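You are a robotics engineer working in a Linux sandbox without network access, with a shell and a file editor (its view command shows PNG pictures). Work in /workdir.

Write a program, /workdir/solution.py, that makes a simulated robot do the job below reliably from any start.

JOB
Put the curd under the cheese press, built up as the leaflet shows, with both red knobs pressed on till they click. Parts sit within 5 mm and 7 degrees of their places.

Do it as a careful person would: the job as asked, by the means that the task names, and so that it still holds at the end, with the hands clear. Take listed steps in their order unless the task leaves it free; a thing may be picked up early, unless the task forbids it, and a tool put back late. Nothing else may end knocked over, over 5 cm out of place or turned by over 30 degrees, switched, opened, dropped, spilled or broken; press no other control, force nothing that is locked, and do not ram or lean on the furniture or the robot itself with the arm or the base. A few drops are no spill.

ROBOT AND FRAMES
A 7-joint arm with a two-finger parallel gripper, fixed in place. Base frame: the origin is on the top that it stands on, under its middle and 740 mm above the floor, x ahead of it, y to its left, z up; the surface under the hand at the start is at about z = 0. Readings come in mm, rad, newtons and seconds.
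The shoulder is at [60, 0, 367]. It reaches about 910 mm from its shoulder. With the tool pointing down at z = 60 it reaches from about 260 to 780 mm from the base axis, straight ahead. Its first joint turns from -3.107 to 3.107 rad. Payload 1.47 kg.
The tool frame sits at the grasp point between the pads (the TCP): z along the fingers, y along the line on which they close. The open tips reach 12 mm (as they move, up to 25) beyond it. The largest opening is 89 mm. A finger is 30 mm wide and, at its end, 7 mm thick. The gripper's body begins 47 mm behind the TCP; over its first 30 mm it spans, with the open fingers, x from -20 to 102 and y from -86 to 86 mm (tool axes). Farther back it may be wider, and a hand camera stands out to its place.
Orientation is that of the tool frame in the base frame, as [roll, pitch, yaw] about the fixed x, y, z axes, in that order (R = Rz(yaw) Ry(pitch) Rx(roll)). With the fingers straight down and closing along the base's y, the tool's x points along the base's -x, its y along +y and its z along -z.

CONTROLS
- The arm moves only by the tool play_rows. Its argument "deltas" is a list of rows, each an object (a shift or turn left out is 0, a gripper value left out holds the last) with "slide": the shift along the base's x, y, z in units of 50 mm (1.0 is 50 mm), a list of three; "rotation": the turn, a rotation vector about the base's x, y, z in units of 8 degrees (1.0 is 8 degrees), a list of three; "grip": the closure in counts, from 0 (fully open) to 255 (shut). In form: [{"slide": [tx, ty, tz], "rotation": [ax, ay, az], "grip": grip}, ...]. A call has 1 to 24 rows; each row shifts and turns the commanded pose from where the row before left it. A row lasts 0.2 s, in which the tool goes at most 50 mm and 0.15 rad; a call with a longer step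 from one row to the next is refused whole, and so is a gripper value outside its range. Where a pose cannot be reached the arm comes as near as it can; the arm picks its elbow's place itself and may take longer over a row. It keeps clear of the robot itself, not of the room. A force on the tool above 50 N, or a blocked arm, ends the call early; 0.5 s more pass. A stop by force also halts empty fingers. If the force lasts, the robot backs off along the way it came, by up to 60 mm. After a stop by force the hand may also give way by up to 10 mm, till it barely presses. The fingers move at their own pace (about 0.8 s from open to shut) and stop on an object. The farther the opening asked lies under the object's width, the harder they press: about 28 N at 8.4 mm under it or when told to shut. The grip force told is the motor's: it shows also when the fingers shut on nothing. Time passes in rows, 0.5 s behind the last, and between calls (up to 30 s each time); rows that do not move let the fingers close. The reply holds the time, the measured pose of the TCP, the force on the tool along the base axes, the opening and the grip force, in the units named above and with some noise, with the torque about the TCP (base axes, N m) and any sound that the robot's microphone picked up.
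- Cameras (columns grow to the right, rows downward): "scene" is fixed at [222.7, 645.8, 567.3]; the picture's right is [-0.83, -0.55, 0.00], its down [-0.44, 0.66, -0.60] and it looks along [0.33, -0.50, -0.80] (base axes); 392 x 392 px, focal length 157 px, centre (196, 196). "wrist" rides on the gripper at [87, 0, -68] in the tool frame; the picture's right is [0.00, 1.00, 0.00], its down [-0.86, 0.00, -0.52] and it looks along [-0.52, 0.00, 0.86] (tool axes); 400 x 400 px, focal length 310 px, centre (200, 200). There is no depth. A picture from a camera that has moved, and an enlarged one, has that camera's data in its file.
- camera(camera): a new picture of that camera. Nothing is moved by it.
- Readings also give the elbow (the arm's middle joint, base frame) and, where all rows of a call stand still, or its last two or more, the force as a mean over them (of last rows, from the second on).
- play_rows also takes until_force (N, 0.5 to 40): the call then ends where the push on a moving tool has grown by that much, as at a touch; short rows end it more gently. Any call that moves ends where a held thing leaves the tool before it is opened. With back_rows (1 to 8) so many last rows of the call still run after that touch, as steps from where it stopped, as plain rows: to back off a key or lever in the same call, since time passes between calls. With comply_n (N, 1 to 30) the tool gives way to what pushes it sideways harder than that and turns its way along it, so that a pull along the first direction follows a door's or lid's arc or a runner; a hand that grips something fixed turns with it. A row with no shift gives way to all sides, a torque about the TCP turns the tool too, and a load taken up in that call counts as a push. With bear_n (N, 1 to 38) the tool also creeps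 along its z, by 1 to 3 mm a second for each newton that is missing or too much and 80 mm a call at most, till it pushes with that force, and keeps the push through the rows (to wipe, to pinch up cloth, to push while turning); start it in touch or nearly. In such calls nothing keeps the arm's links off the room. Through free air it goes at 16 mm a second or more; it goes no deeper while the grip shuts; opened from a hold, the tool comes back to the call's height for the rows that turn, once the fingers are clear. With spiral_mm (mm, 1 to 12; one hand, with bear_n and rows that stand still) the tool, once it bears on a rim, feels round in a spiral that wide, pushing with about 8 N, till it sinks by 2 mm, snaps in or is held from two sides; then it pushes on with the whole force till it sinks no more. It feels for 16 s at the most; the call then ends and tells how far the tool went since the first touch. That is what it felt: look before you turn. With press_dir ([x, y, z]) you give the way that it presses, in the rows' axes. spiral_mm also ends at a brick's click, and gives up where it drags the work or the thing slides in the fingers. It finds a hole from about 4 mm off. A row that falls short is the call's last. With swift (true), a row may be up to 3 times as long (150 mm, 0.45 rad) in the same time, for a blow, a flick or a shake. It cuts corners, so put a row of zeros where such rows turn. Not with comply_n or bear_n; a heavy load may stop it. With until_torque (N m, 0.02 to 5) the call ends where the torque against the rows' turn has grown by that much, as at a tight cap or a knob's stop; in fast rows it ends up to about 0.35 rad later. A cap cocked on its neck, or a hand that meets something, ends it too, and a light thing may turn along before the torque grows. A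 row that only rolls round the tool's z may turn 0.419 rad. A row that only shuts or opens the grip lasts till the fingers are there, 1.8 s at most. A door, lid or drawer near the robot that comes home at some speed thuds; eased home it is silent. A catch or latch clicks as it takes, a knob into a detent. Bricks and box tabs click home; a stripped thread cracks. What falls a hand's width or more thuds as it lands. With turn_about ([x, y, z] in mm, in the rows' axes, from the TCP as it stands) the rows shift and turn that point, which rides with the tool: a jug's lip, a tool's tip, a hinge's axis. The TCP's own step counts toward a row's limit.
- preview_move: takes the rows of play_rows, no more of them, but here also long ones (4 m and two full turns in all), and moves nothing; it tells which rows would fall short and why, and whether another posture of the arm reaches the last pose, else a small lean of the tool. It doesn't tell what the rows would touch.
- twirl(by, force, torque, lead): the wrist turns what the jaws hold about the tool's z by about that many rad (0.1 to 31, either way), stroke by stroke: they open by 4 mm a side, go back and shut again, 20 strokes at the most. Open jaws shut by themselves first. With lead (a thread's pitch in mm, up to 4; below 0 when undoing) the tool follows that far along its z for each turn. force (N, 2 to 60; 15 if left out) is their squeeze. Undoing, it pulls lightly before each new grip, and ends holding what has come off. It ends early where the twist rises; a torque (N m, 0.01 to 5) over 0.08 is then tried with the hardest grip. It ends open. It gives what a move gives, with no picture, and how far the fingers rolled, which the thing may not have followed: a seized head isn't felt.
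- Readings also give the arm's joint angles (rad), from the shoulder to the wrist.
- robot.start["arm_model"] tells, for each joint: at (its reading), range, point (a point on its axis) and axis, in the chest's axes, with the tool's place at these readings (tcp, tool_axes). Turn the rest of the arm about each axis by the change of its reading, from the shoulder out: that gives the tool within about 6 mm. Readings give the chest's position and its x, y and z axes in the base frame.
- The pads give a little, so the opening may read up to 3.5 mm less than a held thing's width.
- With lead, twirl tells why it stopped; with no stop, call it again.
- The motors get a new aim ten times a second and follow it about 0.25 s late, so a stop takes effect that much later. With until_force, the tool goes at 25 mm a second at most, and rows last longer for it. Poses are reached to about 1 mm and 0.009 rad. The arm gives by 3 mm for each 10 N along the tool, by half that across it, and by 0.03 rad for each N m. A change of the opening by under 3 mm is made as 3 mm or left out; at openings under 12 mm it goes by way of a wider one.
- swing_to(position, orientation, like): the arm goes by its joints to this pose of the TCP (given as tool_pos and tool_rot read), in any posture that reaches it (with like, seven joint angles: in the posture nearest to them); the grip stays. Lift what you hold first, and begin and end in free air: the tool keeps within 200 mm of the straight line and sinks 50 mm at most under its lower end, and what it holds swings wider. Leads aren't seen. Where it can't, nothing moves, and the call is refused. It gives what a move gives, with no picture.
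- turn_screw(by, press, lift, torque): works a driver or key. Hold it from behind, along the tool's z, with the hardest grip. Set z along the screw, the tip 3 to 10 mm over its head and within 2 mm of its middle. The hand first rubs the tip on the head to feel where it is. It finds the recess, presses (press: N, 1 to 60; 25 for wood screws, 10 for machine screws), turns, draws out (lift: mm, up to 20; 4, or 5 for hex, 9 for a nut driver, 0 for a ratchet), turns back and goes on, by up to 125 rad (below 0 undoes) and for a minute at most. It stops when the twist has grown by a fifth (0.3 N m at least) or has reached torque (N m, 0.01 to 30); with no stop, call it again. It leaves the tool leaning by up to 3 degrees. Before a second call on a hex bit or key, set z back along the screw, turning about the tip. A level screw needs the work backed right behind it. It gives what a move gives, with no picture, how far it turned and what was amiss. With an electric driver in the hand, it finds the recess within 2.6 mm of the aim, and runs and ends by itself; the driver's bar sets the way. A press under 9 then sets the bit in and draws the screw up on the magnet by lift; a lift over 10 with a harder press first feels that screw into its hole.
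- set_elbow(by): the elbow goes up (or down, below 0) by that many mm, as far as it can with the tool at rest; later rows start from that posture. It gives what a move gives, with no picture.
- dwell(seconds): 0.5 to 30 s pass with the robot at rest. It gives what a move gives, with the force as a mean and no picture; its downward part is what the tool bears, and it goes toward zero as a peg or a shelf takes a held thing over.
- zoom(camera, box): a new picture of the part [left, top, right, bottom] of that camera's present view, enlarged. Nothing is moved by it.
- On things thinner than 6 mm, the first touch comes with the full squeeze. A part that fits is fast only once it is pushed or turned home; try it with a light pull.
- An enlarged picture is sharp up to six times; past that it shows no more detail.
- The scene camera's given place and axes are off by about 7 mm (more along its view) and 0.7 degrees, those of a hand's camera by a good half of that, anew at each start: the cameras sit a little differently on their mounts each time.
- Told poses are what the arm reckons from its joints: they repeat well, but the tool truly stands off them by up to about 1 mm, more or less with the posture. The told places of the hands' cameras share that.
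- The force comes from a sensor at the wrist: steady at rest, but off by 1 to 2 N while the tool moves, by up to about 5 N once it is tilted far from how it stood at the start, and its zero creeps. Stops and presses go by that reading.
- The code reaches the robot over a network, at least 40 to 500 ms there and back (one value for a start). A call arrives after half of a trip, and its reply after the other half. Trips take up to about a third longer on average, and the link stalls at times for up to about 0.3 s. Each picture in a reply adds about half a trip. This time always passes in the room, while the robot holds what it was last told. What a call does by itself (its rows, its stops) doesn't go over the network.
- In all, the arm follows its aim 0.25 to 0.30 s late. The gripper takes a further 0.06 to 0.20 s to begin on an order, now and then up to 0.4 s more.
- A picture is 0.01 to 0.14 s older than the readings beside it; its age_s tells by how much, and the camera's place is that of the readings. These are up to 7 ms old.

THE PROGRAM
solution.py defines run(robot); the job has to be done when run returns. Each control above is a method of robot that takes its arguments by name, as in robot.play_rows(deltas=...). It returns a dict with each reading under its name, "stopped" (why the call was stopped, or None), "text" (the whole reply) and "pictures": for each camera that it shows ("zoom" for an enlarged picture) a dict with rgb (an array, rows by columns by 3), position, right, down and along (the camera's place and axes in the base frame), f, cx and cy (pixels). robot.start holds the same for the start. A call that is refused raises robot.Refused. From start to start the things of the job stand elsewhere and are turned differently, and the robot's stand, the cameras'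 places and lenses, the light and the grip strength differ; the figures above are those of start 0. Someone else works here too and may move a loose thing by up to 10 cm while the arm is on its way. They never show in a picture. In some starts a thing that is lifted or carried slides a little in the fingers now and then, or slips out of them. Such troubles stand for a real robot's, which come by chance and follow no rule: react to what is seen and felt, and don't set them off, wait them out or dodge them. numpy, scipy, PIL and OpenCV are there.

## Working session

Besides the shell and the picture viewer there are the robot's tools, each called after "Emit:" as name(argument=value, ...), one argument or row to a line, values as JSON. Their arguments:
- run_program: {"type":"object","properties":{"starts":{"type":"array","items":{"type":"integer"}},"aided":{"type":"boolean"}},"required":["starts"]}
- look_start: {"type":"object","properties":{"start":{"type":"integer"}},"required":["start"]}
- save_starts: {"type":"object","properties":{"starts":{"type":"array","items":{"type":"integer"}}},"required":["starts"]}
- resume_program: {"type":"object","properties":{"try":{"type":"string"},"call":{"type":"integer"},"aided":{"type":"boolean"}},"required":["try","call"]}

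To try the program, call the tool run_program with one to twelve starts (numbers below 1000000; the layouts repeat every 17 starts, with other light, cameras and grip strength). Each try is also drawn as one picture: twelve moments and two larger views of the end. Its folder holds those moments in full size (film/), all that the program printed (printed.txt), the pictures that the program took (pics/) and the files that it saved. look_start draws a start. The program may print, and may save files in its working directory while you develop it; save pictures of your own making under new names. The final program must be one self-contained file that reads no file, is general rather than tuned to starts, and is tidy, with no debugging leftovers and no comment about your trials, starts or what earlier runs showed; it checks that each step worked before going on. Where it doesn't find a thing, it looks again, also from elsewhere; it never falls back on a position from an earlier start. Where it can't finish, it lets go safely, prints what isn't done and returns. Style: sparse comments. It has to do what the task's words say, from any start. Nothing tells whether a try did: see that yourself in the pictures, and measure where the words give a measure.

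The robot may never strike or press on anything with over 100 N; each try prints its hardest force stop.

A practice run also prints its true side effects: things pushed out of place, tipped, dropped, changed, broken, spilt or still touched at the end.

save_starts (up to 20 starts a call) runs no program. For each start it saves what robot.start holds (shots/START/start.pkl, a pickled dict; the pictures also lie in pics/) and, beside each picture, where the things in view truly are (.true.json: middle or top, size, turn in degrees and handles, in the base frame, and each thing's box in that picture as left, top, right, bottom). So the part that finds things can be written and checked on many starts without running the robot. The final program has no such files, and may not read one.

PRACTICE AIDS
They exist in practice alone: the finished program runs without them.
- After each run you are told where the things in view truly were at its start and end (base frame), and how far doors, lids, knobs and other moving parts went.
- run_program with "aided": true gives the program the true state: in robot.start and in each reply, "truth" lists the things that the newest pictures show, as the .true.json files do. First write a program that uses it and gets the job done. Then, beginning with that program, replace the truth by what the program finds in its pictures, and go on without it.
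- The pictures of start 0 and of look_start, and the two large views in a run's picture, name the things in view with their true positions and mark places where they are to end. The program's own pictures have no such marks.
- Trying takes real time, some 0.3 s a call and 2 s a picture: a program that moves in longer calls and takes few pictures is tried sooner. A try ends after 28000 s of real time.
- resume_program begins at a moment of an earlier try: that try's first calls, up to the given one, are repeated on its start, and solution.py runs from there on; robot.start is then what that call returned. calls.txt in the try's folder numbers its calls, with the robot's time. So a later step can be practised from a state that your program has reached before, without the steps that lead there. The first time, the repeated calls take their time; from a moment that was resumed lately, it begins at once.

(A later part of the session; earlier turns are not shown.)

View /workdir/m.png

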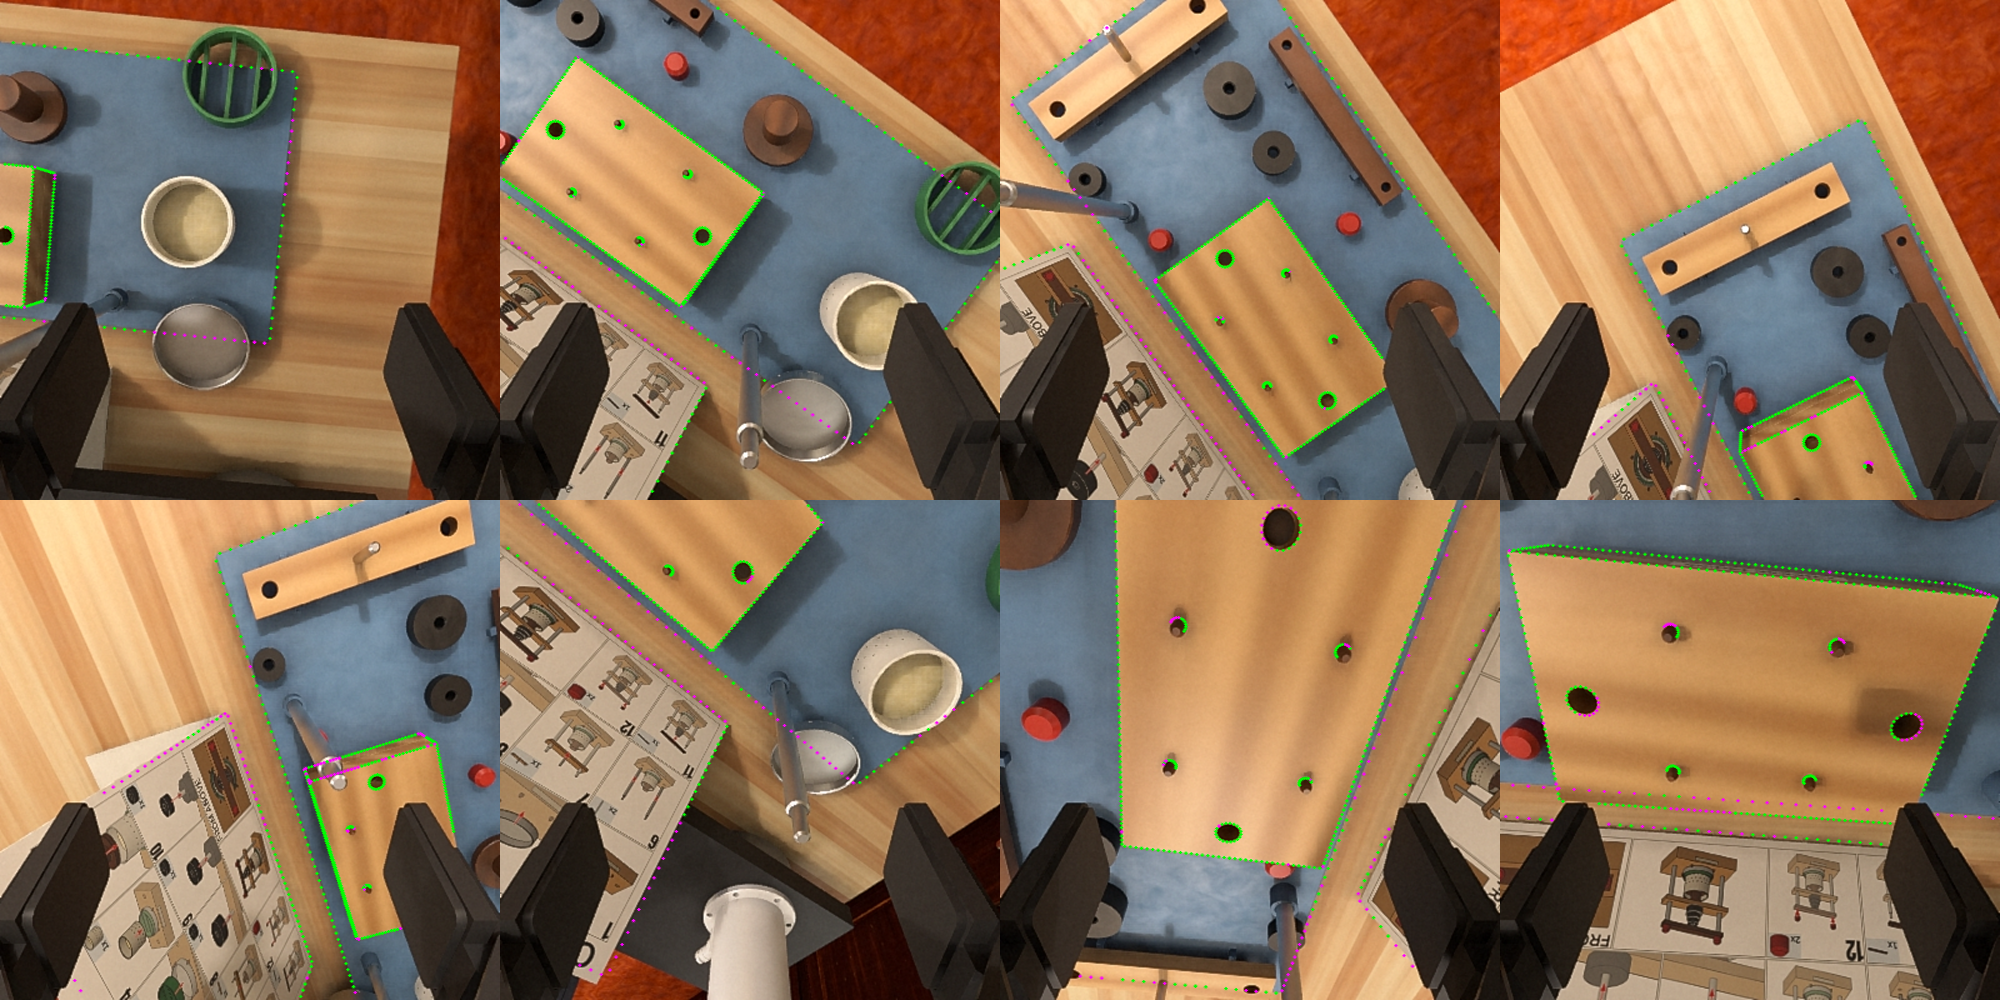

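```bash
cd /workdir; ls; ls dev runs; cat dev/build.sh; cat dev/a_geo.py dev/b_kit.py
```

```text
dev
lay.py
m.png
m2.png
m_scene.png
m_wrist.png
pics
runs
shots
solution.py
start0
dev:
a_geo.py
armfit.py
b_kit.py
build.sh
c_arm.py
d_vis.py
kin0.py
lib.py
lib_core.py
p1.py
p_collect.py
probe_head.py
t_board.py
t_cal.py
truth.py
truthworld.py
viz.py

runs:
002_start1
003_start0
004_start0
005_start0
006_start0
007_start6
009_start0
009_start15
009_start6
#!/bin/bash
cd /workdir
cat dev/a_geo.py dev/b_kit.py dev/c_arm.py dev/d_vis.py $(ls dev/e_*.py dev/f_*.py 2>/dev/null) > dev/lib_core.py
cat dev/lib_core.py dev/truthworld.py > dev/lib.py
if [ -n "$1" ]; then cat dev/lib.py "$@" > solution.py; else cat dev/lib_core.py > solution.py; fi
"""Builds the cheese press as its leaflet shows. Lengths are in mm, angles in rad, forces in N."""
import itertools

import cv2
import numpy as np
from scipy.spatial.transform import Rotation

UP = np.array([0.0, 0.0, 1.0])
EYE = np.eye(3)
SHOULDER = np.array([60.0, 0.0, 367.0])


class Trouble(Exception):
    """A step did not work out."""


# ---------------------------------------------------------------- geometry

def vec(*values):
    return np.array(values, float)


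def unit(v):
    return v / np.maximum(np.linalg.norm(v, axis=-1, keepdims=True), 1e-9)


def wrap(angle):
    return (angle + np.pi) % (2 * np.pi) - np.pi


def turn(rotvec):
    return Rotation.from_rotvec(rotvec).as_matrix()


def turn_between(start, end):
    return Rotation.from_matrix(end @ start.T).as_rotvec()


def spin(angle):
    return turn(np.multiply.outer(angle, UP))


def leaning_to(axis):
    """The shortest rotation that takes the vertical to this axis."""
    hinge = np.cross(UP, axis)
    sine = np.linalg.norm(hinge)
    return turn((hinge / sine if sine > 1e-9 else EYE[0]) * np.arctan2(sine, axis[2]))


def hand_turn(yaw, pitch=0.0):
    """Fingers down with the camera towards yaw; a positive pitch raises the camera's side."""
    return spin(yaw) @ turn(np.multiply.outer(pitch, -EYE[1])) @ np.diag([1.0, -1.0, -1.0])


def bearing(point):
    return np.arctan2(point[..., 1] - SHOULDER[1], point[..., 0] - SHOULDER[0])


def radius(point):
    return np.hypot(point[..., 0] - SHOULDER[0], point[..., 1] - SHOULDER[1])


class Pose:
    def __init__(self, p=(0, 0, 0), R=EYE):
        self.p, self.R = np.array(p, float), np.array(R, float)

    def __matmul__(self, other):
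        return Pose(self.at(other.p), self.R @ other.R)

    def at(self, local):
        return np.asarray(local, float) @ self.R.T + self.p

    def local(self, point):
        return (point - self.p) @ self.R

    def inverse(self):
        return Pose(-self.p @ self.R, self.R.T)

    def shifted(self, by):
        return Pose(self.p + by, self.R)

    def raised(self, by):
        return self.shifted(UP * by)

    @property
    def axis(self):
        return self.R[:, 2]

    @property
    def tilt(self):
        return np.arccos(np.clip(self.R[2, 2], -1, 1))

    @property
    def yaw(self):
        return np.arctan2(self.R[1, 0], self.R[0, 0])


class Box:
    def __init__(self, low, high, R=EYE):
        self.R = R
        self.middle, self.half = (vec(*low) + high) / 2, (vec(*high) - low) / 2

    def distance(self, points):
        q = np.abs(points @ self.R - self.middle) - self.half
        return np.linalg.norm(np.maximum(q, 0), axis=-1) + np.minimum(q.max(-1), 0)

    def blocks(self, starts, rays):
        o, d = starts @ self.R - self.middle, rays @ self.R + 1e-9
        a, b = (-self.half + 0.2 - o) / d, (self.half - 0.2 - o) / d
        return np.minimum(np.maximum(a, b).min(1), 1) > np.maximum(np.minimum(a, b).max(1), 0)

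    def skin(self, step=14):
        axes = [np.linspace(-h, h, int(2 * h / step) + 2) for h in self.half]
        grid = np.array(list(itertools.product(*axes)))
        return (grid[(np.abs(grid) > self.half - 0.01).sum(1) >= 2] + self.middle) @ self.R.T

    def edges(self):
        corners = np.array(list(itertools.product((-1, 1), repeat=3)))
        return [tuple(self.R @ (self.middle + self.half * c) for c in (a, b))
                for a, b in itertools.combinations(corners, 2) if (a != b).sum() == 1]


class Tube:
    def __init__(self, outer, z0, z1, inner=0.0, x=0.0, y=0.0):
        self.outer, self.inner = outer, inner
        self.middle, self.half = vec(x, y, (z0 + z1) / 2), (z1 - z0) / 2

    def distance(self, points):
        o = points - self.middle
        r = np.hypot(o[..., 0], o[..., 1])
        across = np.maximum(r - self.outer, self.inner - r) if self.inner else r - self.outer
        along = np.abs(o[..., 2]) - self.half
        return np.hypot(np.maximum(across, 0), np.maximum(along, 0)) + np.minimum(np.maximum(across, along), 0)

    def blocks(self, starts, rays):
        o, d = starts - self.middle, rays + 1e-9
        t0, t1 = (-self.half + 0.2 - o[:, 2]) / d[:, 2], (self.half - 0.2 - o[:, 2]) / d[:, 2]
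        a, b, c = (d[:, :2] ** 2).sum(1), (o[:, :2] * d[:, :2]).sum(1), (o[:, :2] ** 2).sum(1)

        def chord(r):
            root = np.sqrt(np.maximum(b * b - a * (c - r * r), 0))
            return (-b - root) / a, (-b + root) / a

        near, far = chord(self.outer - 0.2)
        near, far = np.maximum(np.maximum(np.minimum(t0, t1), 0), near), np.minimum(np.minimum(np.maximum(t0, t1), 1), far)
        if not self.inner:
            return far > near
        enters, leaves = chord(self.inner + 0.2)
        return (far > near) & ((near < enters) | (far > leaves))

    def skin(self, step=14):
        a = np.linspace(0, 2 * np.pi, int(2 * np.pi * self.outer / step) + 5)[1:]
        levels = np.linspace(-self.half, self.half, int(self.half / step) + 2)
        return np.array([(self.outer * np.cos(t), self.outer * np.sin(t), z) for t in a for z in levels]) + self.middle


class Shape:
    """Solids for clearance and hiding; rings (r, z, x, y), walls (r, z0, z1, x, y) and lines that show as edges."""

    def __init__(self, solids, rings=(), walls=(), lines=(), round_=True, step=4.0):
        self.solids, self.round, self.step = solids, round_, step
        self.walls = [tuple(w) + (0, 0) * (len(w) == 3) for w in walls]
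        self.skin = np.vstack([s.skin() for s in solids])
        self.height = self.skin[:, 2].max()
        self.width = np.hypot(self.skin[:, 0], self.skin[:, 1]).max()
        self.middle = UP * self.height / 2
        self.reach = np.linalg.norm(self.skin - self.middle, axis=1).max()
        points, tangents = [], []
        for ring in rings:
            r, z, x, y = tuple(ring) + (0, 0) * (len(ring) == 2)
            a = np.linspace(0, 2 * np.pi, max(20, int(2 * np.pi * r / step)), endpoint=False)
            points.append(np.c_[x + r * np.cos(a), y + r * np.sin(a), z + 0 * a])
            tangents.append(np.c_[-np.sin(a), np.cos(a), 0 * a])
        for a, b in lines:
            a, b = vec(*a), vec(*b)
            count = max(2, int(np.linalg.norm(b - a) / step))
            points.append(a + np.outer((np.arange(count) + 0.5) / count, b - a))
            tangents.append(np.tile(unit(b - a), (count, 1)))
        self.points, self.tangents = np.vstack(points), np.vstack(tangents)

    def outline(self, eye):
        """Edge points and their directions for an eye at this place in the shape's frame."""
        points, tangents = [self.points], [self.tangents]
        for r, z0, z1, x, y in self.walls:
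            gap = np.hypot(eye[0] - x, eye[1] - y)
            if gap > r + 1:
                count = max(2, int((z1 - z0) / self.step))
                z = z0 + (np.arange(count) + 0.5) / count * (z1 - z0)
                for side in (-1, 1):
                    a = np.arctan2(eye[1] - y, eye[0] - x) + side * np.arccos(r / gap)
                    points.append(np.c_[x + r * np.cos(a) + 0 * z, y + r * np.sin(a) + 0 * z, z])
                    tangents.append(np.tile(UP, (count, 1)))
        return np.vstack(points), np.vstack(tangents)


class Thing:
    def __init__(self, name, shape, pose=None):
        self.name, self.shape, self.pose = name, shape, pose

    @property
    def middle(self):
        return self.pose.at(self.shape.middle)

    def moved_to(self, pose):
        return Thing(self.name, self.shape, pose)

    def distance(self, points):
        local = self.pose.local(points)
        return np.min([s.distance(local) for s in self.shape.solids], axis=0)

    def hides(self, points, eye):
        local = self.pose.local(points)
        rays = self.pose.local(eye) - local
        return np.any([s.blocks(local, rays) for s in self.shape.solids], axis=0)


# ---------------------------------------------------------------- the kit

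BOARD_TOP, BASE_HEIGHT, ROD_SPAN = 14.0, 45.0, 95.0


def weight_shape(r, height):
    return Shape([Tube(r, 0, height, 6)], [(r, 0), (r, height), (7.2, height), (7.2, 0)], [(r, 0, height)], step=3)


def bar_shape(length, width, height, hole, solids=(), rings=(), walls=()):
    slab = Box((-length / 2, -width / 2, 0), (length / 2, width / 2, height))
    holes = [(hole, z, x, 0) for x in (-ROD_SPAN, ROD_SPAN) for z in (0, height)]
    return Shape([slab, *solids], holes + list(rings), walls, slab.edges(), round_=False)


def rack_shape():
    slats = [Box((-half, y - 2, 0), (half, y + 2, 20)) for y, half in ((-28, 38), (0, 47), (28, 38))]
    return Shape([Tube(51.5, 0, 26, 47.5), *slats], [(51.5, 0), (51.5, 26), (47.5, 26)], [(51.5, 0, 26)],
                 [(a, b) for s in slats for a, b in s.edges() if a[2] == b[2] > 0 and a[1] == b[1]], round_=False)


def board_shape():
    slab = Box((-390, -220, 0), (390, 100, BOARD_TOP))
    sockets = [Tube(13, 0, 34, 9, x, 65) for x in (-205, 205)]
    rests = [Box((x - 5, -212, 0), (x + 5, -168, 30)) for x in (90, 210)]
    rests += [Box((303, y - 5, 0), (367, y + 5, 30)) for y in (-100, 20)]
    return Shape([slab, *sockets, *rests], lines=[(a, b) for a, b in slab.edges() if a[2] == b[2] > 0],
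                 round_=False, step=12)


def leaflet_shape():
    sheet = Box((-210, -2, 0), (210, 2, 297), turn(vec(-0.471, 0, 0)))
    return Shape([sheet, Box((-170, 70, 0), (170, 195, 130))],
                 lines=[(a, b) for a, b in sheet.edges() if (a @ sheet.R)[1] < 0 and (b @ sheet.R)[1] < 0],
                 round_=False, step=10)


PEGS = [(x, y) for x in (-44, 44) for y in (-44, 44)]
BOARD, LEAFLET, RACK = board_shape(), leaflet_shape(), rack_shape()
BASE = bar_shape(240, 150, BASE_HEIGHT, 9, [Tube(4, 45, 55, 0, x, y) for x, y in PEGS],
                 [(4, 45, x, y) for x, y in PEGS])
DISH = Shape([Tube(56, 0, 20, 54), Tube(56, 0, 2)], [(56, 0), (56, 20), (54, 20), (54, 2)], [(56, 0, 20)])
HOOP = Shape([Tube(45, 0, 75, 41), Tube(45, 0, 45)], [(45, 0), (45, 75), (41, 75), (41, 45)], [(45, 0, 75)])
FOLLOWER = Shape([Tube(40, 0, 14), Tube(17, 14, 59)], [(40, 0), (40, 14), (17, 14), (17, 59)],
                 [(40, 0, 14), (17, 14, 59)])
ROD = Shape([Tube(8, 0, 230), Tube(5, 230, 257)], [(8, 230), (5, 255), (3, 257)], [(8, 2, 230), (5, 232, 255)])
PRESS_BAR = bar_shape(236, 48, 18, 9.5, [Tube(5, 18, 76)], [(5, 74), (3, 76)], [(5, 18, 74)])
TIE_BAR = bar_shape(220, 28, 14, 6)
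LARGE, MEDIUM, SMALL = weight_shape(29, 22), weight_shape(24, 18), weight_shape(19, 16)
KNOB = Shape([Tube(13, 0, 16), Tube(9, 16, 20)], [(13, 0), (13, 16), (9, 20), (5.5, 0)], [(13, 0, 16)], step=2)
```

```bash
cd /workdir; cat dev/c_arm.py dev/d_vis.py
```

```text
# ---------------------------------------------------------------- the arm's own shape

FULL_OPEN = 88.8
UPPER_ARM, FOREARM = np.hypot(52.5, 293), np.hypot(77.5, 342.5)
WRIST_BEHIND, WRIST_ASIDE = 246.8, 76.0
CAMERA_MOUNT = Pose((86.1, -0.15, -68.8), np.array([[0, 1, 0], [-0.8557, 0, -0.5174], [-0.5174, 0, 0.8557]]).T)


def tip_reach(opening):
    return float(np.interp(opening, [0, 30, 44, 58, 72, 89], [25, 25, 23.8, 21.8, 18.5, 12.3]))


def grip_counts(opening):
    return int(round(np.interp(opening, [0, 10, 19, 30, 72, FULL_OPEN], [255, 226, 200, 170, 50, 0])))


def finger_boxes(opening):
    y, tip = opening / 2, tip_reach(opening)
    return [Box((-16, min(s * y, s * (y + thick)), tip - 60), (16, max(s * y, s * (y + thick)), end))
            for s in (-1, 1) for thick, end in ((8, tip + 1), (15, tip - 15))]


def hand_spheres(opening):
    """Rows of x, y, z and radius in the tool frame; the radii include a margin."""
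    y, tip = opening / 2, tip_reach(opening)
    rows = [(88, 0, -72, 25), (70, 0, -98, 14), (52, 0, -118, 14), (-42, 0, -95, 23), (-42, 0, -125, 23),
            (0, 0, -66, 23), (0, 0, -100, 34), (0, 0, -190, 60)]
    for s in (-1, 1):
        rows += [(x, s * (y + b), tip, 1) for x in (-14, 0, 14) for b in (0.5, 6.5)]
        rows += [(x, s * (y + 3.5), tip - z, 4.5) for x in (-11, 0, 11) for z in (6, 14)]
        rows += [(x, s * (y + 7), tip - z, 9) for x in (-8, 8) for z in (25, 37)]
        rows += [(0, s * (y + 12), tip - 50, 15), (0, s * (y + 29), tip - 68, 14), (0, s * (y + 33), tip - 85, 14)]
        rows += [(x, s * 41, -56, 13) for x in (-11, 11)]
        rows += [(0, s * 30, -70, 26), (0, s * 26, -100, 34), (0, s * 20, -135, 42)]
    return np.array(rows, float)


def arm_posture(P, R):
    """For tool poses, with the elbow up: the spare reach, the three wrist joints and spheres round the links."""
    def dot(a, b):
        return (a * b).sum(-1)

    def angle(a, b, about):
        return np.arctan2(dot(np.cross(a, b), about), dot(a, b))

    z = R[:, None, :, 2]
    foot = P[:, None] - WRIST_BEHIND * z
    x0 = unit(np.cross(np.cross(UP, foot - SHOULDER), z))

    def solve(swing):
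        x6 = x0 * np.cos(swing)[..., None] + np.cross(z, x0) * np.sin(swing)[..., None]
        wrist = foot + WRIST_ASIDE * x6
        span = np.linalg.norm(wrist - SHOULDER, axis=-1)
        out = unit((wrist - SHOULDER) * [1, 1, 0])
        lean = np.arctan2(radius(wrist), wrist[..., 2] - SHOULDER[2])
        up = lean - np.arccos(np.clip((UPPER_ARM ** 2 + span ** 2 - FOREARM ** 2) / (2 * UPPER_ARM * span), -1, 1))
        fore = lean + np.arccos(np.clip((FOREARM ** 2 + span ** 2 - UPPER_ARM ** 2) / (2 * FOREARM * span), -1, 1))
        fore = fore + np.arctan2(77.5, 342.5)
        elbow = SHOULDER + UPPER_ARM * (out * np.sin(up)[..., None] + UP * np.cos(up)[..., None])
        z5 = out * np.sin(fore)[..., None] + UP * np.cos(fore)[..., None]
        return x6, np.cross(z, x6), z5, np.cross(UP, out), wrist, elbow, span

    swings = np.linspace(-1.35, 1.35, 28)
    _, y6, z5, *_ = solve(np.tile(swings, (len(P), 1)))
    miss = dot(y6, z5)
    cost = np.abs(swings[:-1] + 0.05) + 9 * (miss[:, :-1] * miss[:, 1:] > 0)
    i, k = np.arange(len(P)), cost.argmin(1)
    share = np.clip(miss[i, k] / (miss[i, k] - miss[i, k + 1] + 1e-12), 0, 1)
    x6, y6, z5, side, wrist, elbow, span = (a[:, 0] for a in solve((swings[k] + 0.1 * share)[:, None]))
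    z = z[:, 0]
    spare = np.minimum(UPPER_ARM + FOREARM - span, span - 150) - 100 * (cost[i, k] > 5)
    joints = np.c_[angle(side, y6, z5), angle(z5, z, y6), angle(-x6, R[:, :, 0], z)]
    centres = [foot[:, 0], wrist, elbow, elbow - 50 * side, (elbow + SHOULDER) / 2]
    centres += [wrist - d * z5 - e * y6 for d, e in ((0, 50), (60, 52), (115, 25), (175, 0), (240, 0))]
    return spare, joints, np.stack(centres, 1), vec(54, 56, 72, 68, 70, 55, 50, 56, 56, 62)


def reachable(spare, joints):
    return (spare > 3) & (np.abs(joints[:, 2]) < 2.85) & (joints[:, 1] > -1.4)


def clearance(P, R, spheres, things, load=None):
    """The least gap for each tool pose, or -99 out of reach. A load is a set of points in the tool frame."""
    spare, joints, links, link_radii = arm_posture(P, R)
    if load is not None:
        spheres = np.vstack([spheres, np.c_[load, np.zeros(len(load))]])
    points = np.concatenate([np.einsum('nij,mj->nmi', R, spheres[:, :3]) + P[:, None], links], 1)
    radii = np.broadcast_to(np.r_[spheres[:, 3], link_radii], points.shape[:2])
    gaps = np.minimum(points[..., 2] - radii, 40)
    for thing in things:
        near = np.linalg.norm(points - thing.middle, axis=-1) - radii - thing.shape.reach < gaps
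        if near.any():
            gaps[near] = np.minimum(gaps[near], thing.distance(points[near]) - radii[near])
    return np.where(reachable(spare, joints), gaps.min(1), -99)


def stack(poses):
    return np.array([a.p for a in poses]), np.array([a.R for a in poses])


def eased(length, turning, pace=1.0):
    """Shares of a leg at which its rows end: slow at both ends."""
    rows = max(length / 42, turning / 0.125) / pace
    steps = np.ones(int(np.ceil(rows + min(2.4, 2 * rows))) or 1)
    for i, share in enumerate((0.25, 0.6)[:(len(steps) - 1) // 2]):
        steps[i] = steps[-1 - i] = share
    return np.cumsum(steps) / steps.sum()


def straight(start, end, pace=1.0):
    shift, rotvec = end.p - start.p, turn_between(start.R, end.R)
    return [Pose(start.p + s * shift, turn(s * rotvec) @ start.R)
            for s in eased(np.linalg.norm(shift), np.linalg.norm(rotvec), pace)]


def arm_coordinates(pose):
    """Radius, bearing and height, then yaw, pitch and roll against the arm's plane."""
    R = spin(-bearing(pose.p)) @ pose.R @ np.diag([1.0, -1.0, -1.0])
    roll, pitch, yaw = Rotation.from_matrix(R).as_euler('yxz')[[1, 0, 2]]
    return vec(radius(pose.p), bearing(pose.p), pose.p[2], yaw, pitch, roll)


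def from_arm_coordinates(rows):
    r, heading, z, yaw, pitch, roll = rows.T
    R = spin(heading) @ Rotation.from_euler('yxz', np.c_[pitch, roll, yaw]).as_matrix() @ np.diag([1.0, -1.0, -1.0])
    return np.c_[SHOULDER[0] + r * np.cos(heading), SHOULDER[1] + r * np.sin(heading), z], R


def sweep(start, end, pace=1.0):
    """A leg that goes round the shoulder, so that the last joint stays within its range."""
    a, b = arm_coordinates(start), arm_coordinates(end)
    P, R = from_arm_coordinates(a + np.outer(np.linspace(0, 1, 13), b - a))
    length = 12 * np.linalg.norm(np.diff(P, axis=0), axis=1).max()
    turning = 12 * max(np.linalg.norm(turn_between(u, v)) for u, v in zip(R, R[1:]))
    return [Pose(*pair) for pair in zip(*from_arm_coordinates(a + np.outer(eased(length, turning, pace), b - a)))]


def lifted(pose, height):
    """The pose raised to this height, or as far towards it as the arm reaches with ease."""
    poses = [pose.raised(d) for d in np.linspace(0, max(0, height - pose.p[2]), 12)]
    spare, joints = arm_posture(*stack(poses))[:2]
    good = reachable(spare - min(8, spare[0] - 4), joints)
    return poses[-1 if good.all() else max(0, good.argmin() - 1)]


def routes(start, end, pace):
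    yield sweep(start, end, pace)
    low = max(start.p[2], end.p[2])
    heights = [low] + [z for z in (130, 190, 250, 310, 350, 390, 430, 480) if z > low + 15]
    for inner, height in itertools.product((None, 540, 430), heights):
        first, last = lifted(start, height), lifted(end, height)
        stops = [first, last]
        if inner:
            rows = np.array([arm_coordinates(first), arm_coordinates(last)])
            rows[:, 0], rows[:, 2], rows[:, 4:] = np.clip(rows[:, 0], 380, inner), height, rows[:, 4:] * 0.4
            stops[1:1] = [Pose(*pair) for pair in zip(*from_arm_coordinates(rows))]
        legs = [sweep(a, b, pace) for a, b in zip(stops, stops[1:])]
        yield sum(legs, straight(start, first, pace)) + straight(last, end, pace)


def find_route(start, end, spheres, things, load=None, pace=1.0):
    """The first route with a good margin, else the one with the best margin."""
    ends = clearance(*stack([start, end]), spheres, things, load)
    best, best_gap = None, -3
    for route in routes(start, end, pace):
        P, R = stack([start] + route)
        P, R = np.vstack([P[1:], (P[1:] + P[:-1]) / 2]), np.vstack([R[1:], R[1:]])
        wanted = np.full(len(P), 18.0)
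        for pose, gap in zip((start, end), ends):
            wanted = np.minimum(wanted, gap - 1 + 0.25 * np.hypot(*(P - pose.p)[:, :2].T)
                                + 25 * np.linalg.norm(R - pose.R, axis=(1, 2)))
        gaps = clearance(P, R, spheres, things, load)
        if (gaps >= wanted).all():
            return route
        if gaps[gaps < wanted].min() > max(best_gap, 3):
            best, best_gap = route, gaps[gaps < wanted].min()
    if best is None:
        raise Trouble('no free way for the arm')
    return best


# ---------------------------------------------------------------- moving the arm

class Arm:
    def __init__(self, robot):
        self.robot = robot
        self.note(robot.start)
        self.aim = self.pose
        self.opening = self.width

    def note(self, reply):
        self.reply = reply
        self.pose = Pose(reply['tool_pos'], Rotation.from_euler('xyz', reply['tool_rot']).as_matrix())
        self.width, self.force = reply['width'], vec(*reply['contact_force'])
        return reply

    def follow(self, poses, **options):
        """Runs through these poses; tells why it stopped, if it did."""
        for first in range(0, len(poses), 24):
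            batch = [self.aim] + poses[first:first + 24]
            rows = [{'slide': ((b.p - a.p) / 50).tolist(), 'rotation': (np.degrees(turn_between(a.R, b.R)) / 8).tolist()}
                    for a, b in zip(batch, batch[1:])]
            stopped = self.note(self.robot.play_rows(deltas=rows, **options))['stopped']
            self.aim = self.pose if stopped else batch[-1]
            if stopped:
                return stopped
        return None

    def grip(self, opening):
        self.opening = opening
        self.note(self.robot.play_rows(deltas=[{'grip': grip_counts(opening)}]))

    def raise_elbow(self):
        if abs(self.reply['joint angles'][2]) > 0.3:
            self.note(self.robot.set_elbow(by=80))


# ---------------------------------------------------------------- pictures

class View:
    """A picture with its camera. The mount is the camera's measured offset from its told place."""

    def __init__(self, picture, mount=None, opening=None):
        axes = np.c_[picture['right'], picture['down'], picture['along']]
        self.told = Pose(picture['position'], Rotation.from_matrix(axes).as_matrix())
        self.camera = self.told @ mount if mount else self.told
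        self.tool = self.told @ CAMERA_MOUNT.inverse()
        self.f, self.centre = picture['f'], vec(picture['cx'], picture['cy']) - 0.5
        self.size = picture['rgb'].shape[0]
        self.colour = cv2.GaussianBlur(np.log(picture['rgb'].astype(np.float32) + 20), (0, 0), 0.9)
        self.gx, self.gy = (cv2.Sobel(self.colour, -1, *order, scale=0.125) for order in ((1, 0), (0, 1)))
        self.fingers = [] if opening is None else finger_boxes(opening)

    def project(self, points):
        local = self.camera.local(points)
        depth = np.maximum(local[..., 2], 1)
        return self.centre + self.f * local[..., :2] / depth[..., None], depth

    def shows(self, points, things=()):
        flat = points.reshape(-1, 3)
        uv, depth = self.project(flat)
        seen = (depth > 30) & (uv > 2).all(1) & (uv < self.size - 3).all(1)
        for box in self.fingers:
            local = self.tool.local(flat[seen])
            seen[seen] = ~box.blocks(local, self.tool.local(self.camera.p) - local)
        for thing in things:
            if seen.any():
                rays, to = unit(flat[seen] - self.camera.p), thing.middle - self.camera.p
                if (to @ to - (rays @ to) ** 2).min() < thing.shape.reach ** 2:
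                    seen[seen] = ~thing.hides(flat[seen], self.camera.p)
        return seen.reshape(points.shape[:-1])

    @staticmethod
    def sample(image, uv):
        flat = uv.reshape(-1, 2).astype(np.float32)
        grid = np.vstack([flat, np.zeros((-len(flat) % 512 + 512, 2), np.float32)]).reshape(-1, 512, 2)
        values = cv2.remap(image, grid, None, cv2.INTER_LINEAR, borderMode=cv2.BORDER_REPLICATE)
        return values.reshape(-1, *image.shape[2:])[:len(flat)].reshape(uv.shape[:-1] + image.shape[2:])

    def tints(self, points):
        """Log red and log blue against green, and the brightness, at these points."""
        red, green, blue = np.moveaxis(self.sample(self.colour, self.project(points)[0]), -1, 0)
        return red - green, blue - green, green

    def normals(self, points, tangents):
        uv, depth = self.project(points)
        along = unit(self.project(points + tangents)[0] - uv)
        return uv, np.stack([-along[..., 1], along[..., 0]], -1), depth

    def contrast(self, uv, normals):
        """The change of colour along the normals, and how much like a clean edge that is, from 0 to 1."""
        gx, gy = self.sample(self.gx, uv), self.sample(self.gy, uv)
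        across = ((gx * normals[..., :1] + gy * normals[..., 1:]) ** 2).sum(-1)
        total = (gx * gx + gy * gy).sum(-1) + 1e-9
        return np.sqrt(across), across / (across + 0.022 ** 2) * (across / total) ** 8

    def edges_near(self, uv, normals, spread):
        """Offsets in pixels of the edges along each normal, and their weights, which fall off with the spread."""
        stride = max(1.0, spread / 6)
        count = int(2.5 * spread / stride) + 2
        offsets = np.arange(-count, count + 1) * stride
        slope, quality = self.contrast(uv[:, None] + offsets[:, None] * normals[:, None], normals[:, None])
        before, here, after = slope[:, :-2], slope[:, 1:-1], slope[:, 2:]
        peaks = (here > before) & (here >= after)
        places = offsets[1:-1] + np.where(peaks, 0.5 * stride * (after - before) / (2 * here - before - after + 1e-9), 0)
        return places, peaks * quality[:, 1:-1] * np.exp(-0.5 * (places / spread) ** 2)


def visible_edges(thing, view, others):
    """The thing's edge points and directions, in its own frame, that this view shows."""
    points, tangents = thing.shape.outline(thing.pose.local(view.camera.p))
    seen = view.shows(thing.pose.at(points), [thing, *others])
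    return points[seen], tangents[seen]


def edge_pull(view, points, tangents, spread):
    """For each point: how far its edge is off in pixels, with what weight, and the pixels per mm of its shift."""
    uv, normals, depth = view.normals(points, tangents)
    spread = max(0.8, spread * view.f / np.median(depth))
    places, weights = view.edges_near(uv, normals, spread)
    total = weights.sum(1)
    miss = (weights * places).sum(1) / (total + 1e-9)
    gain = np.c_[normals * view.f, -((uv - view.centre) * normals).sum(1)] / depth[:, None] @ view.camera.R.T
    return miss, total / (total + 0.25) / spread ** 2, gain, weights.max(1)


def match(thing, views, others=()):
    """The share of the thing's visible edges that the pictures bear out."""
    hits = []
    for view in views:
        points, tangents = visible_edges(thing, view, others)
        if len(points):
            hits.extend(edge_pull(view, thing.pose.at(points), tangents @ thing.pose.R.T, 0.5)[3])
    return np.sum(hits) / (len(hits) + 4)


def fit(thing, views, others=(), spread=4.0, loose=(30, 30, 1.5, 0.002, 0.002, 0.3), rounds=10):
    """Draws the thing's edges onto those of the pictures. Loose bounds its shifts and turns about the base axes."""
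    stiffness, moved = 4 / np.square(loose), np.zeros(6)
    for i, width in enumerate(np.r_[np.geomspace(spread, 0.4, rounds - 2), 0.4, 0.4]):
        if i % 3 == 0:
            outlines = [visible_edges(thing, view, others) for view in views]
        middle, normal, pull = thing.middle, np.diag(stiffness), -stiffness * moved
        for view, (points, tangents) in zip(views, outlines):
            if len(points):
                points = thing.pose.at(points)
                miss, weight, gain, _ = edge_pull(view, points, tangents @ thing.pose.R.T, width)
                jacobian = np.c_[gain, np.cross(points - middle, gain)]
                normal = normal + jacobian.T * weight @ jacobian
                pull = pull + jacobian.T @ (weight * miss)
        step = 1.4 ** (i < rounds - 2) * np.linalg.solve(normal, pull)
        if thing.shape.round:
            step[3:] -= (step[3:] @ thing.pose.axis) * thing.pose.axis
        moved += step
        R = turn(step[3:]) @ thing.pose.R
        thing = thing.moved_to(Pose(middle + step[:3] - R @ thing.shape.middle, R))
    return thing


def find_board(views):
    """The board's rough place, from its blue in pictures laid flat. None if they don't show it."""
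    cell, half = 6.0, 170
    axis = np.arange(-half, half + 1) * cell
    ground = np.stack(np.broadcast_arrays(axis[None], axis[:, None], BOARD_TOP), -1)
    evidence = np.zeros(ground.shape[:2], np.float32)
    for view in views:
        red, blue, _ = view.tints(ground)
        evidence += view.shows(ground) * (1.0 * (blue - red > 0.12) * (red < -0.05) - 1.0 * (blue - red < -0.4))
    evidence, best = np.clip(evidence, -1, 1), (0, None)
    patch = ground[half - 80:half + 81, half - 80:half + 81]
    for yaw in np.radians(np.arange(0, 360, 2)):
        x, y, _ = np.moveaxis(patch @ spin(yaw), -1, 0)
        outside = np.maximum(np.abs(x) - 390, np.abs(y + 60) - 160)
        pattern = np.where((np.abs(x) < 120) & (np.abs(y) < 75), -1, (outside < 0) - 0.5 * (np.abs(outside - 20) < 20))
        _, score, _, (i, j) = cv2.minMaxLoc(cv2.filter2D(evidence, -1, pattern.astype(np.float32)))
        if score > best[0]:
            best = score, Pose((axis[i], axis[j], 0), spin(yaw))
    return best[1] if best[0] > 2000 else None


def calibrate(views, base, others, mount, spread):
    """Fits the wrist camera's mount and the base's place together, from pictures taken all round the base."""
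    stiffness = np.diag(4 / np.square([30, 30, 1, 0.001, 0.001, 0.3, 6, 6, 6, 0.02, 0.02, 0.02]))
    moved = np.zeros(12)
    for width in np.r_[np.geomspace(spread, 0.4, 14), 0.4, 0.4]:
        normal, pull = stiffness.copy(), -stiffness @ moved
        for view in views:
            view.camera = view.told @ mount
            points, tangents = visible_edges(base, view, others)
            if len(points) > 20:
                points = base.pose.at(points)
                miss, weight, gain, _ = edge_pull(view, points, tangents @ base.pose.R.T, width)
                local = gain @ view.camera.R
                jacobian = np.c_[gain, np.cross(points - base.pose.p, gain), -local,
                                 -np.cross(view.camera.local(points), local)]
                normal += jacobian.T * weight @ jacobian
                pull += jacobian.T @ (weight * miss)
        step = np.linalg.solve(normal, pull)
        moved += step
        base = base.moved_to(Pose(base.pose.p + step[:3], turn(step[3:6]) @ base.pose.R))
        mount = mount @ Pose(step[6:9], turn(step[9:]))
    for view in views:
        view.camera = view.told @ mount
    return base, mount
```

```bash
cd /workdir; cat dev/p_collect.py dev/truthworld.py dev/truth.py dev/viz.py dev/t_cal.py
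```

```text
import pickle
def viewpoints(target,distance,yaws,pitches):
    out=[]
    for yaw,pitch in itertools.product(yaws,pitches):
        R=hand_turn(bearing(target)+yaw,pitch)
        out.append(Pose(target-R@CAMERA_MOUNT.at([0,-0.08*distance,distance]),R))
    return out
def run(robot):
    arm=Arm(robot); W=truth_world(robot.start['truth']); out=[]
    B=W[0].pose
    def look(tag,target,dist,yaws,pitches,zoom=None):
        c=viewpoints(target,dist,yaws,pitches)
        g=clearance(*stack(c),hand_spheres(arm.opening),W)
        for e,gap in zip(c,g):
            if gap<15: continue
            try: r=find_route(arm.aim,e,hand_spheres(arm.opening),W)
            except Trouble: continue
            st=arm.follow(r)
            if st: print('STOP',st)
            if abs(arm.reply['joint angles'][2]*np.sin(arm.reply['joint angles'][1]))>0.2: arm.raise_elbow()
            if zoom:
                h=min(200,max(34,zoom*310/dist)); box=[int(200-h),int(max(0,175-h)),int(200+h),int(max(0,175-h))+int(200+h)-int(200-h)]
                pic=robot.zoom(camera='wrist',box=box)['pictures']['zoom']
            else: pic=robot.camera(camera='wrist')['pictures']['wrist']
            out.append((tag,pic,arm.width,arm.pose.p,arm.pose.R)); return
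        print('no view',tag)
    arm.follow(straight(arm.aim,lifted(arm.aim,360)))
    xs=[-350,-120,120,350]
    if np.linalg.norm(B.at([xs[0],0,0])-arm.aim.p)>np.linalg.norm(B.at([xs[-1],0,0])-arm.aim.p): xs=xs[::-1]
    for x in xs: look('far',B.at([x,-50,14]),450,[0,0.6,-0.6,1.5,-1.5],[0.5,0.25,0])
    for x,y in ((xs[3]*0.6,120),(xs[0]*0.6,120)): look('far',B.at([x,y,14]),470,[0,0.6,-0.6],[0,0.25,0.5])
    for yaw in (-2.3,-0.8,0.8,2.3): look('near',B.at([0,0,59]),220,[yaw,yaw*0.8,yaw*1.15],[0,0.2])
    for t in sorted(W[1:],key=lambda t:B.local(t.middle)[0]):
        if t.name in('leaflet','cheese press base'): continue
        if t.name=='guide rod': look(t.name,t.pose.at([0,0,240]),170,[0,0.6,-0.6,1.5,-1.5],[0,0.3,0.6],50)
        else: look(t.name,t.middle,200 if t.shape.reach<100 else 260,[0,0.6,-0.6,1.5,-1.5],[0,0.3,0.6,0.8],t.shape.reach+15)
    pickle.dump((robot.start,out),open('out.pkl','wb'))
SHAPES={'cheese press base':BASE,'guide rod':ROD,'whey dish':DISH,'draining rack':RACK,'curd hoop':HOOP,'press follower':FOLLOWER,'pressing bar':PRESS_BAR,'large iron weight':LARGE,'medium iron weight':MEDIUM,'small iron weight':SMALL,'top tie bar':TIE_BAR,'rod end knob':KNOB}
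def truth_world(L):
    out=[]
    base=[t for t in L if t['name']=='cheese press base'][0]; rods=[t for t in L if t['name']=='guide rod']
    yaw=np.radians(base['yaw'])
    if len(rods)==2:
        d=np.array(rods[1]['centre'])-rods[0]['centre']; yaw=np.arctan2(d[1],d[0])
    F=Pose(base['centre'][:2]+[0],spin(yaw)); out.append(Thing('board',BOARD,F))
    for t in L:
        if t['name'] in SHAPES:
            sh=SHAPES[t['name']]; R=spin(np.radians(t['yaw'])); c=np.array(t['centre'])
            if t['tilt']:
                l=F.local(c); o=np.array([max(abs(l[0])-390,0)*np.sign(l[0]),max(l[1]-100,0)+min(l[1]+220,0),0])
                o=F.R@unit(o+[0,1e-6,0]); a=np.radians(t['tilt']); R=leaning_to(o*np.sin(a)+UP*np.cos(a))@R
            out.append(Thing(t['name'],sh,Pose(c-R@sh.middle,R)))
        elif 'leaflet' in t['name']:
            R=spin(np.radians(t['yaw'])); out.append(Thing('leaflet',LEAFLET,Pose(np.array(t['centre'])*[1,1,0]-R@[0,96,0],R)))
    return out
import json,pickle,numpy as np
def things(s):
    T={}
    for cam in ('scene','wrist'):
        for t in json.load(open(f'/workdir/shots/{s}/pics/000_{cam}.true.json'))['things']:
            L=T.setdefault(t['name'],[])
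            if all(t['centre']!=u['centre'] for u in L): L.append(t)
    return T
def start(s): return pickle.load(open(f'/workdir/shots/{s}/start.pkl','rb'))
if __name__=='__main__':
  names=['whey dish','draining rack','curd hoop','press follower','pressing bar','large iron weight','medium iron weight','small iron weight','top tie bar','rod end knob','cheese press leaflet']
  print(names)
  for s in range(17):
    T=things(s); b=T['cheese press base'][0]; r=T['guide rod']
    d=np.array(r[1]['centre'])-r[0]['centre']; a=np.arctan2(d[1],d[0]); 
    R=np.array([[np.cos(a),np.sin(a)],[-np.sin(a),np.cos(a)]])
    o=f'{s:2d} robot{np.round(R@(np.array([60,0])-b["centre"][:2])).astype(int)} '
    for n in names:
        for t in T.get(n,[]):
            l=R@(np.array(t['centre'][:2])-b['centre'][:2])
            o+=f"|{n.split()[0][:3] if 'iron' in n else n.split()[-1][:4]} {l[0]:.0f},{l[1]:.0f} r{np.hypot(t['centre'][0]-60,t['centre'][1]):.0f}"+(f" t{t['tilt']}" if t['tilt'] else '')+(f" y{t['yaw']-np.degrees(a):.0f}" if 'leaf' in n else '')
    print(o)
from lib import *
import pickle,glob
np.set_printoptions(suppress=True,precision=2,linewidth=150)
def load(f):
    st,out=pickle.load(open(f,'rb')); V=[]
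    for tag,pic,w,p,R in out:
        v=View(pic,None,w); v.tag=tag; v.rgb=pic['rgb']; v.tp=Pose(p,R); V.append(v)
    return st,truth_world(st['truth']),V
def draw(v,things,others=(),S=1.25,text=''):
    im=cv2.resize(np.ascontiguousarray(v.rgb[...,::-1]),None,fx=S,fy=S,interpolation=cv2.INTER_CUBIC)
    for t in things:
        P,T=visible_edges(t,v,[o for o in others if o is not t])
        if not len(P): continue
        P=t.pose.at(P); q=edge_pull(v,P,T@t.pose.R.T,0.5)[3]
        for (a,b),qq in zip((v.project(P)[0]+0.5)*S-0.5,q):
            cv2.circle(im,(int(round(a*8)),int(round(b*8))),8,(0,255,0) if qq>0.4 else (255,0,255),-1,cv2.LINE_AA,3)
    cv2.putText(im,text,(3,14),0,0.5,(0,255,255),1,cv2.LINE_AA)
    return im
def mont(ims,n,f='/workdir/m.png'):
    ims=list(ims); sz=ims[0].shape[:2]; ims=[cv2.resize(i,sz[::-1]) if i.shape[:2]!=sz else i for i in ims]
    ims+=[ims[0]*0]*(-len(ims)%n)
    cv2.imwrite(f,np.vstack([np.hstack(ims[i:i+n]) for i in range(0,len(ims),n)]))
from viz import *
import sys,time
ims=[]
for f in sorted(glob.glob('/workdir/runs/009*/out.pkl')):
    st,W,V=load(f); base=[t for t in W if t.shape is BASE][0]; O=[t for t in W if t is not base]
    C=[v for v in V if v.tag in('far','near')]
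    t=time.time()
    b,m=calibrate([v for v in C if v.tag=='far'],base,O,Pose(),6)
    print('far',b.pose.p-base.pose.p,m.p,np.degrees(turn_between(EYE,m.R)),time.time()-t)
    b,m=calibrate(C,b,O,m,3)
    print('all',b.pose.p-base.pose.p,m.p,np.degrees(turn_between(EYE,m.R)),match(b,C,O))
    for v in C:
        if len(visible_edges(b,v,O)[0])>100:
            g=fit(b,[v],O,2); print('   ',v.tag,g.pose.p-b.pose.p,round(np.degrees(g.pose.yaw-b.pose.yaw),2),round(match(g,[v],O),2))
    if not ims:
        ims=[draw(v,[b]+[W[0]]+[t for t in W if t.name=='leaflet'],W[:0]) for v in C]
    pickle.dump((m.p,m.R),open(f.replace('out','mount'),'wb'))
mont(ims[:8],4)
```

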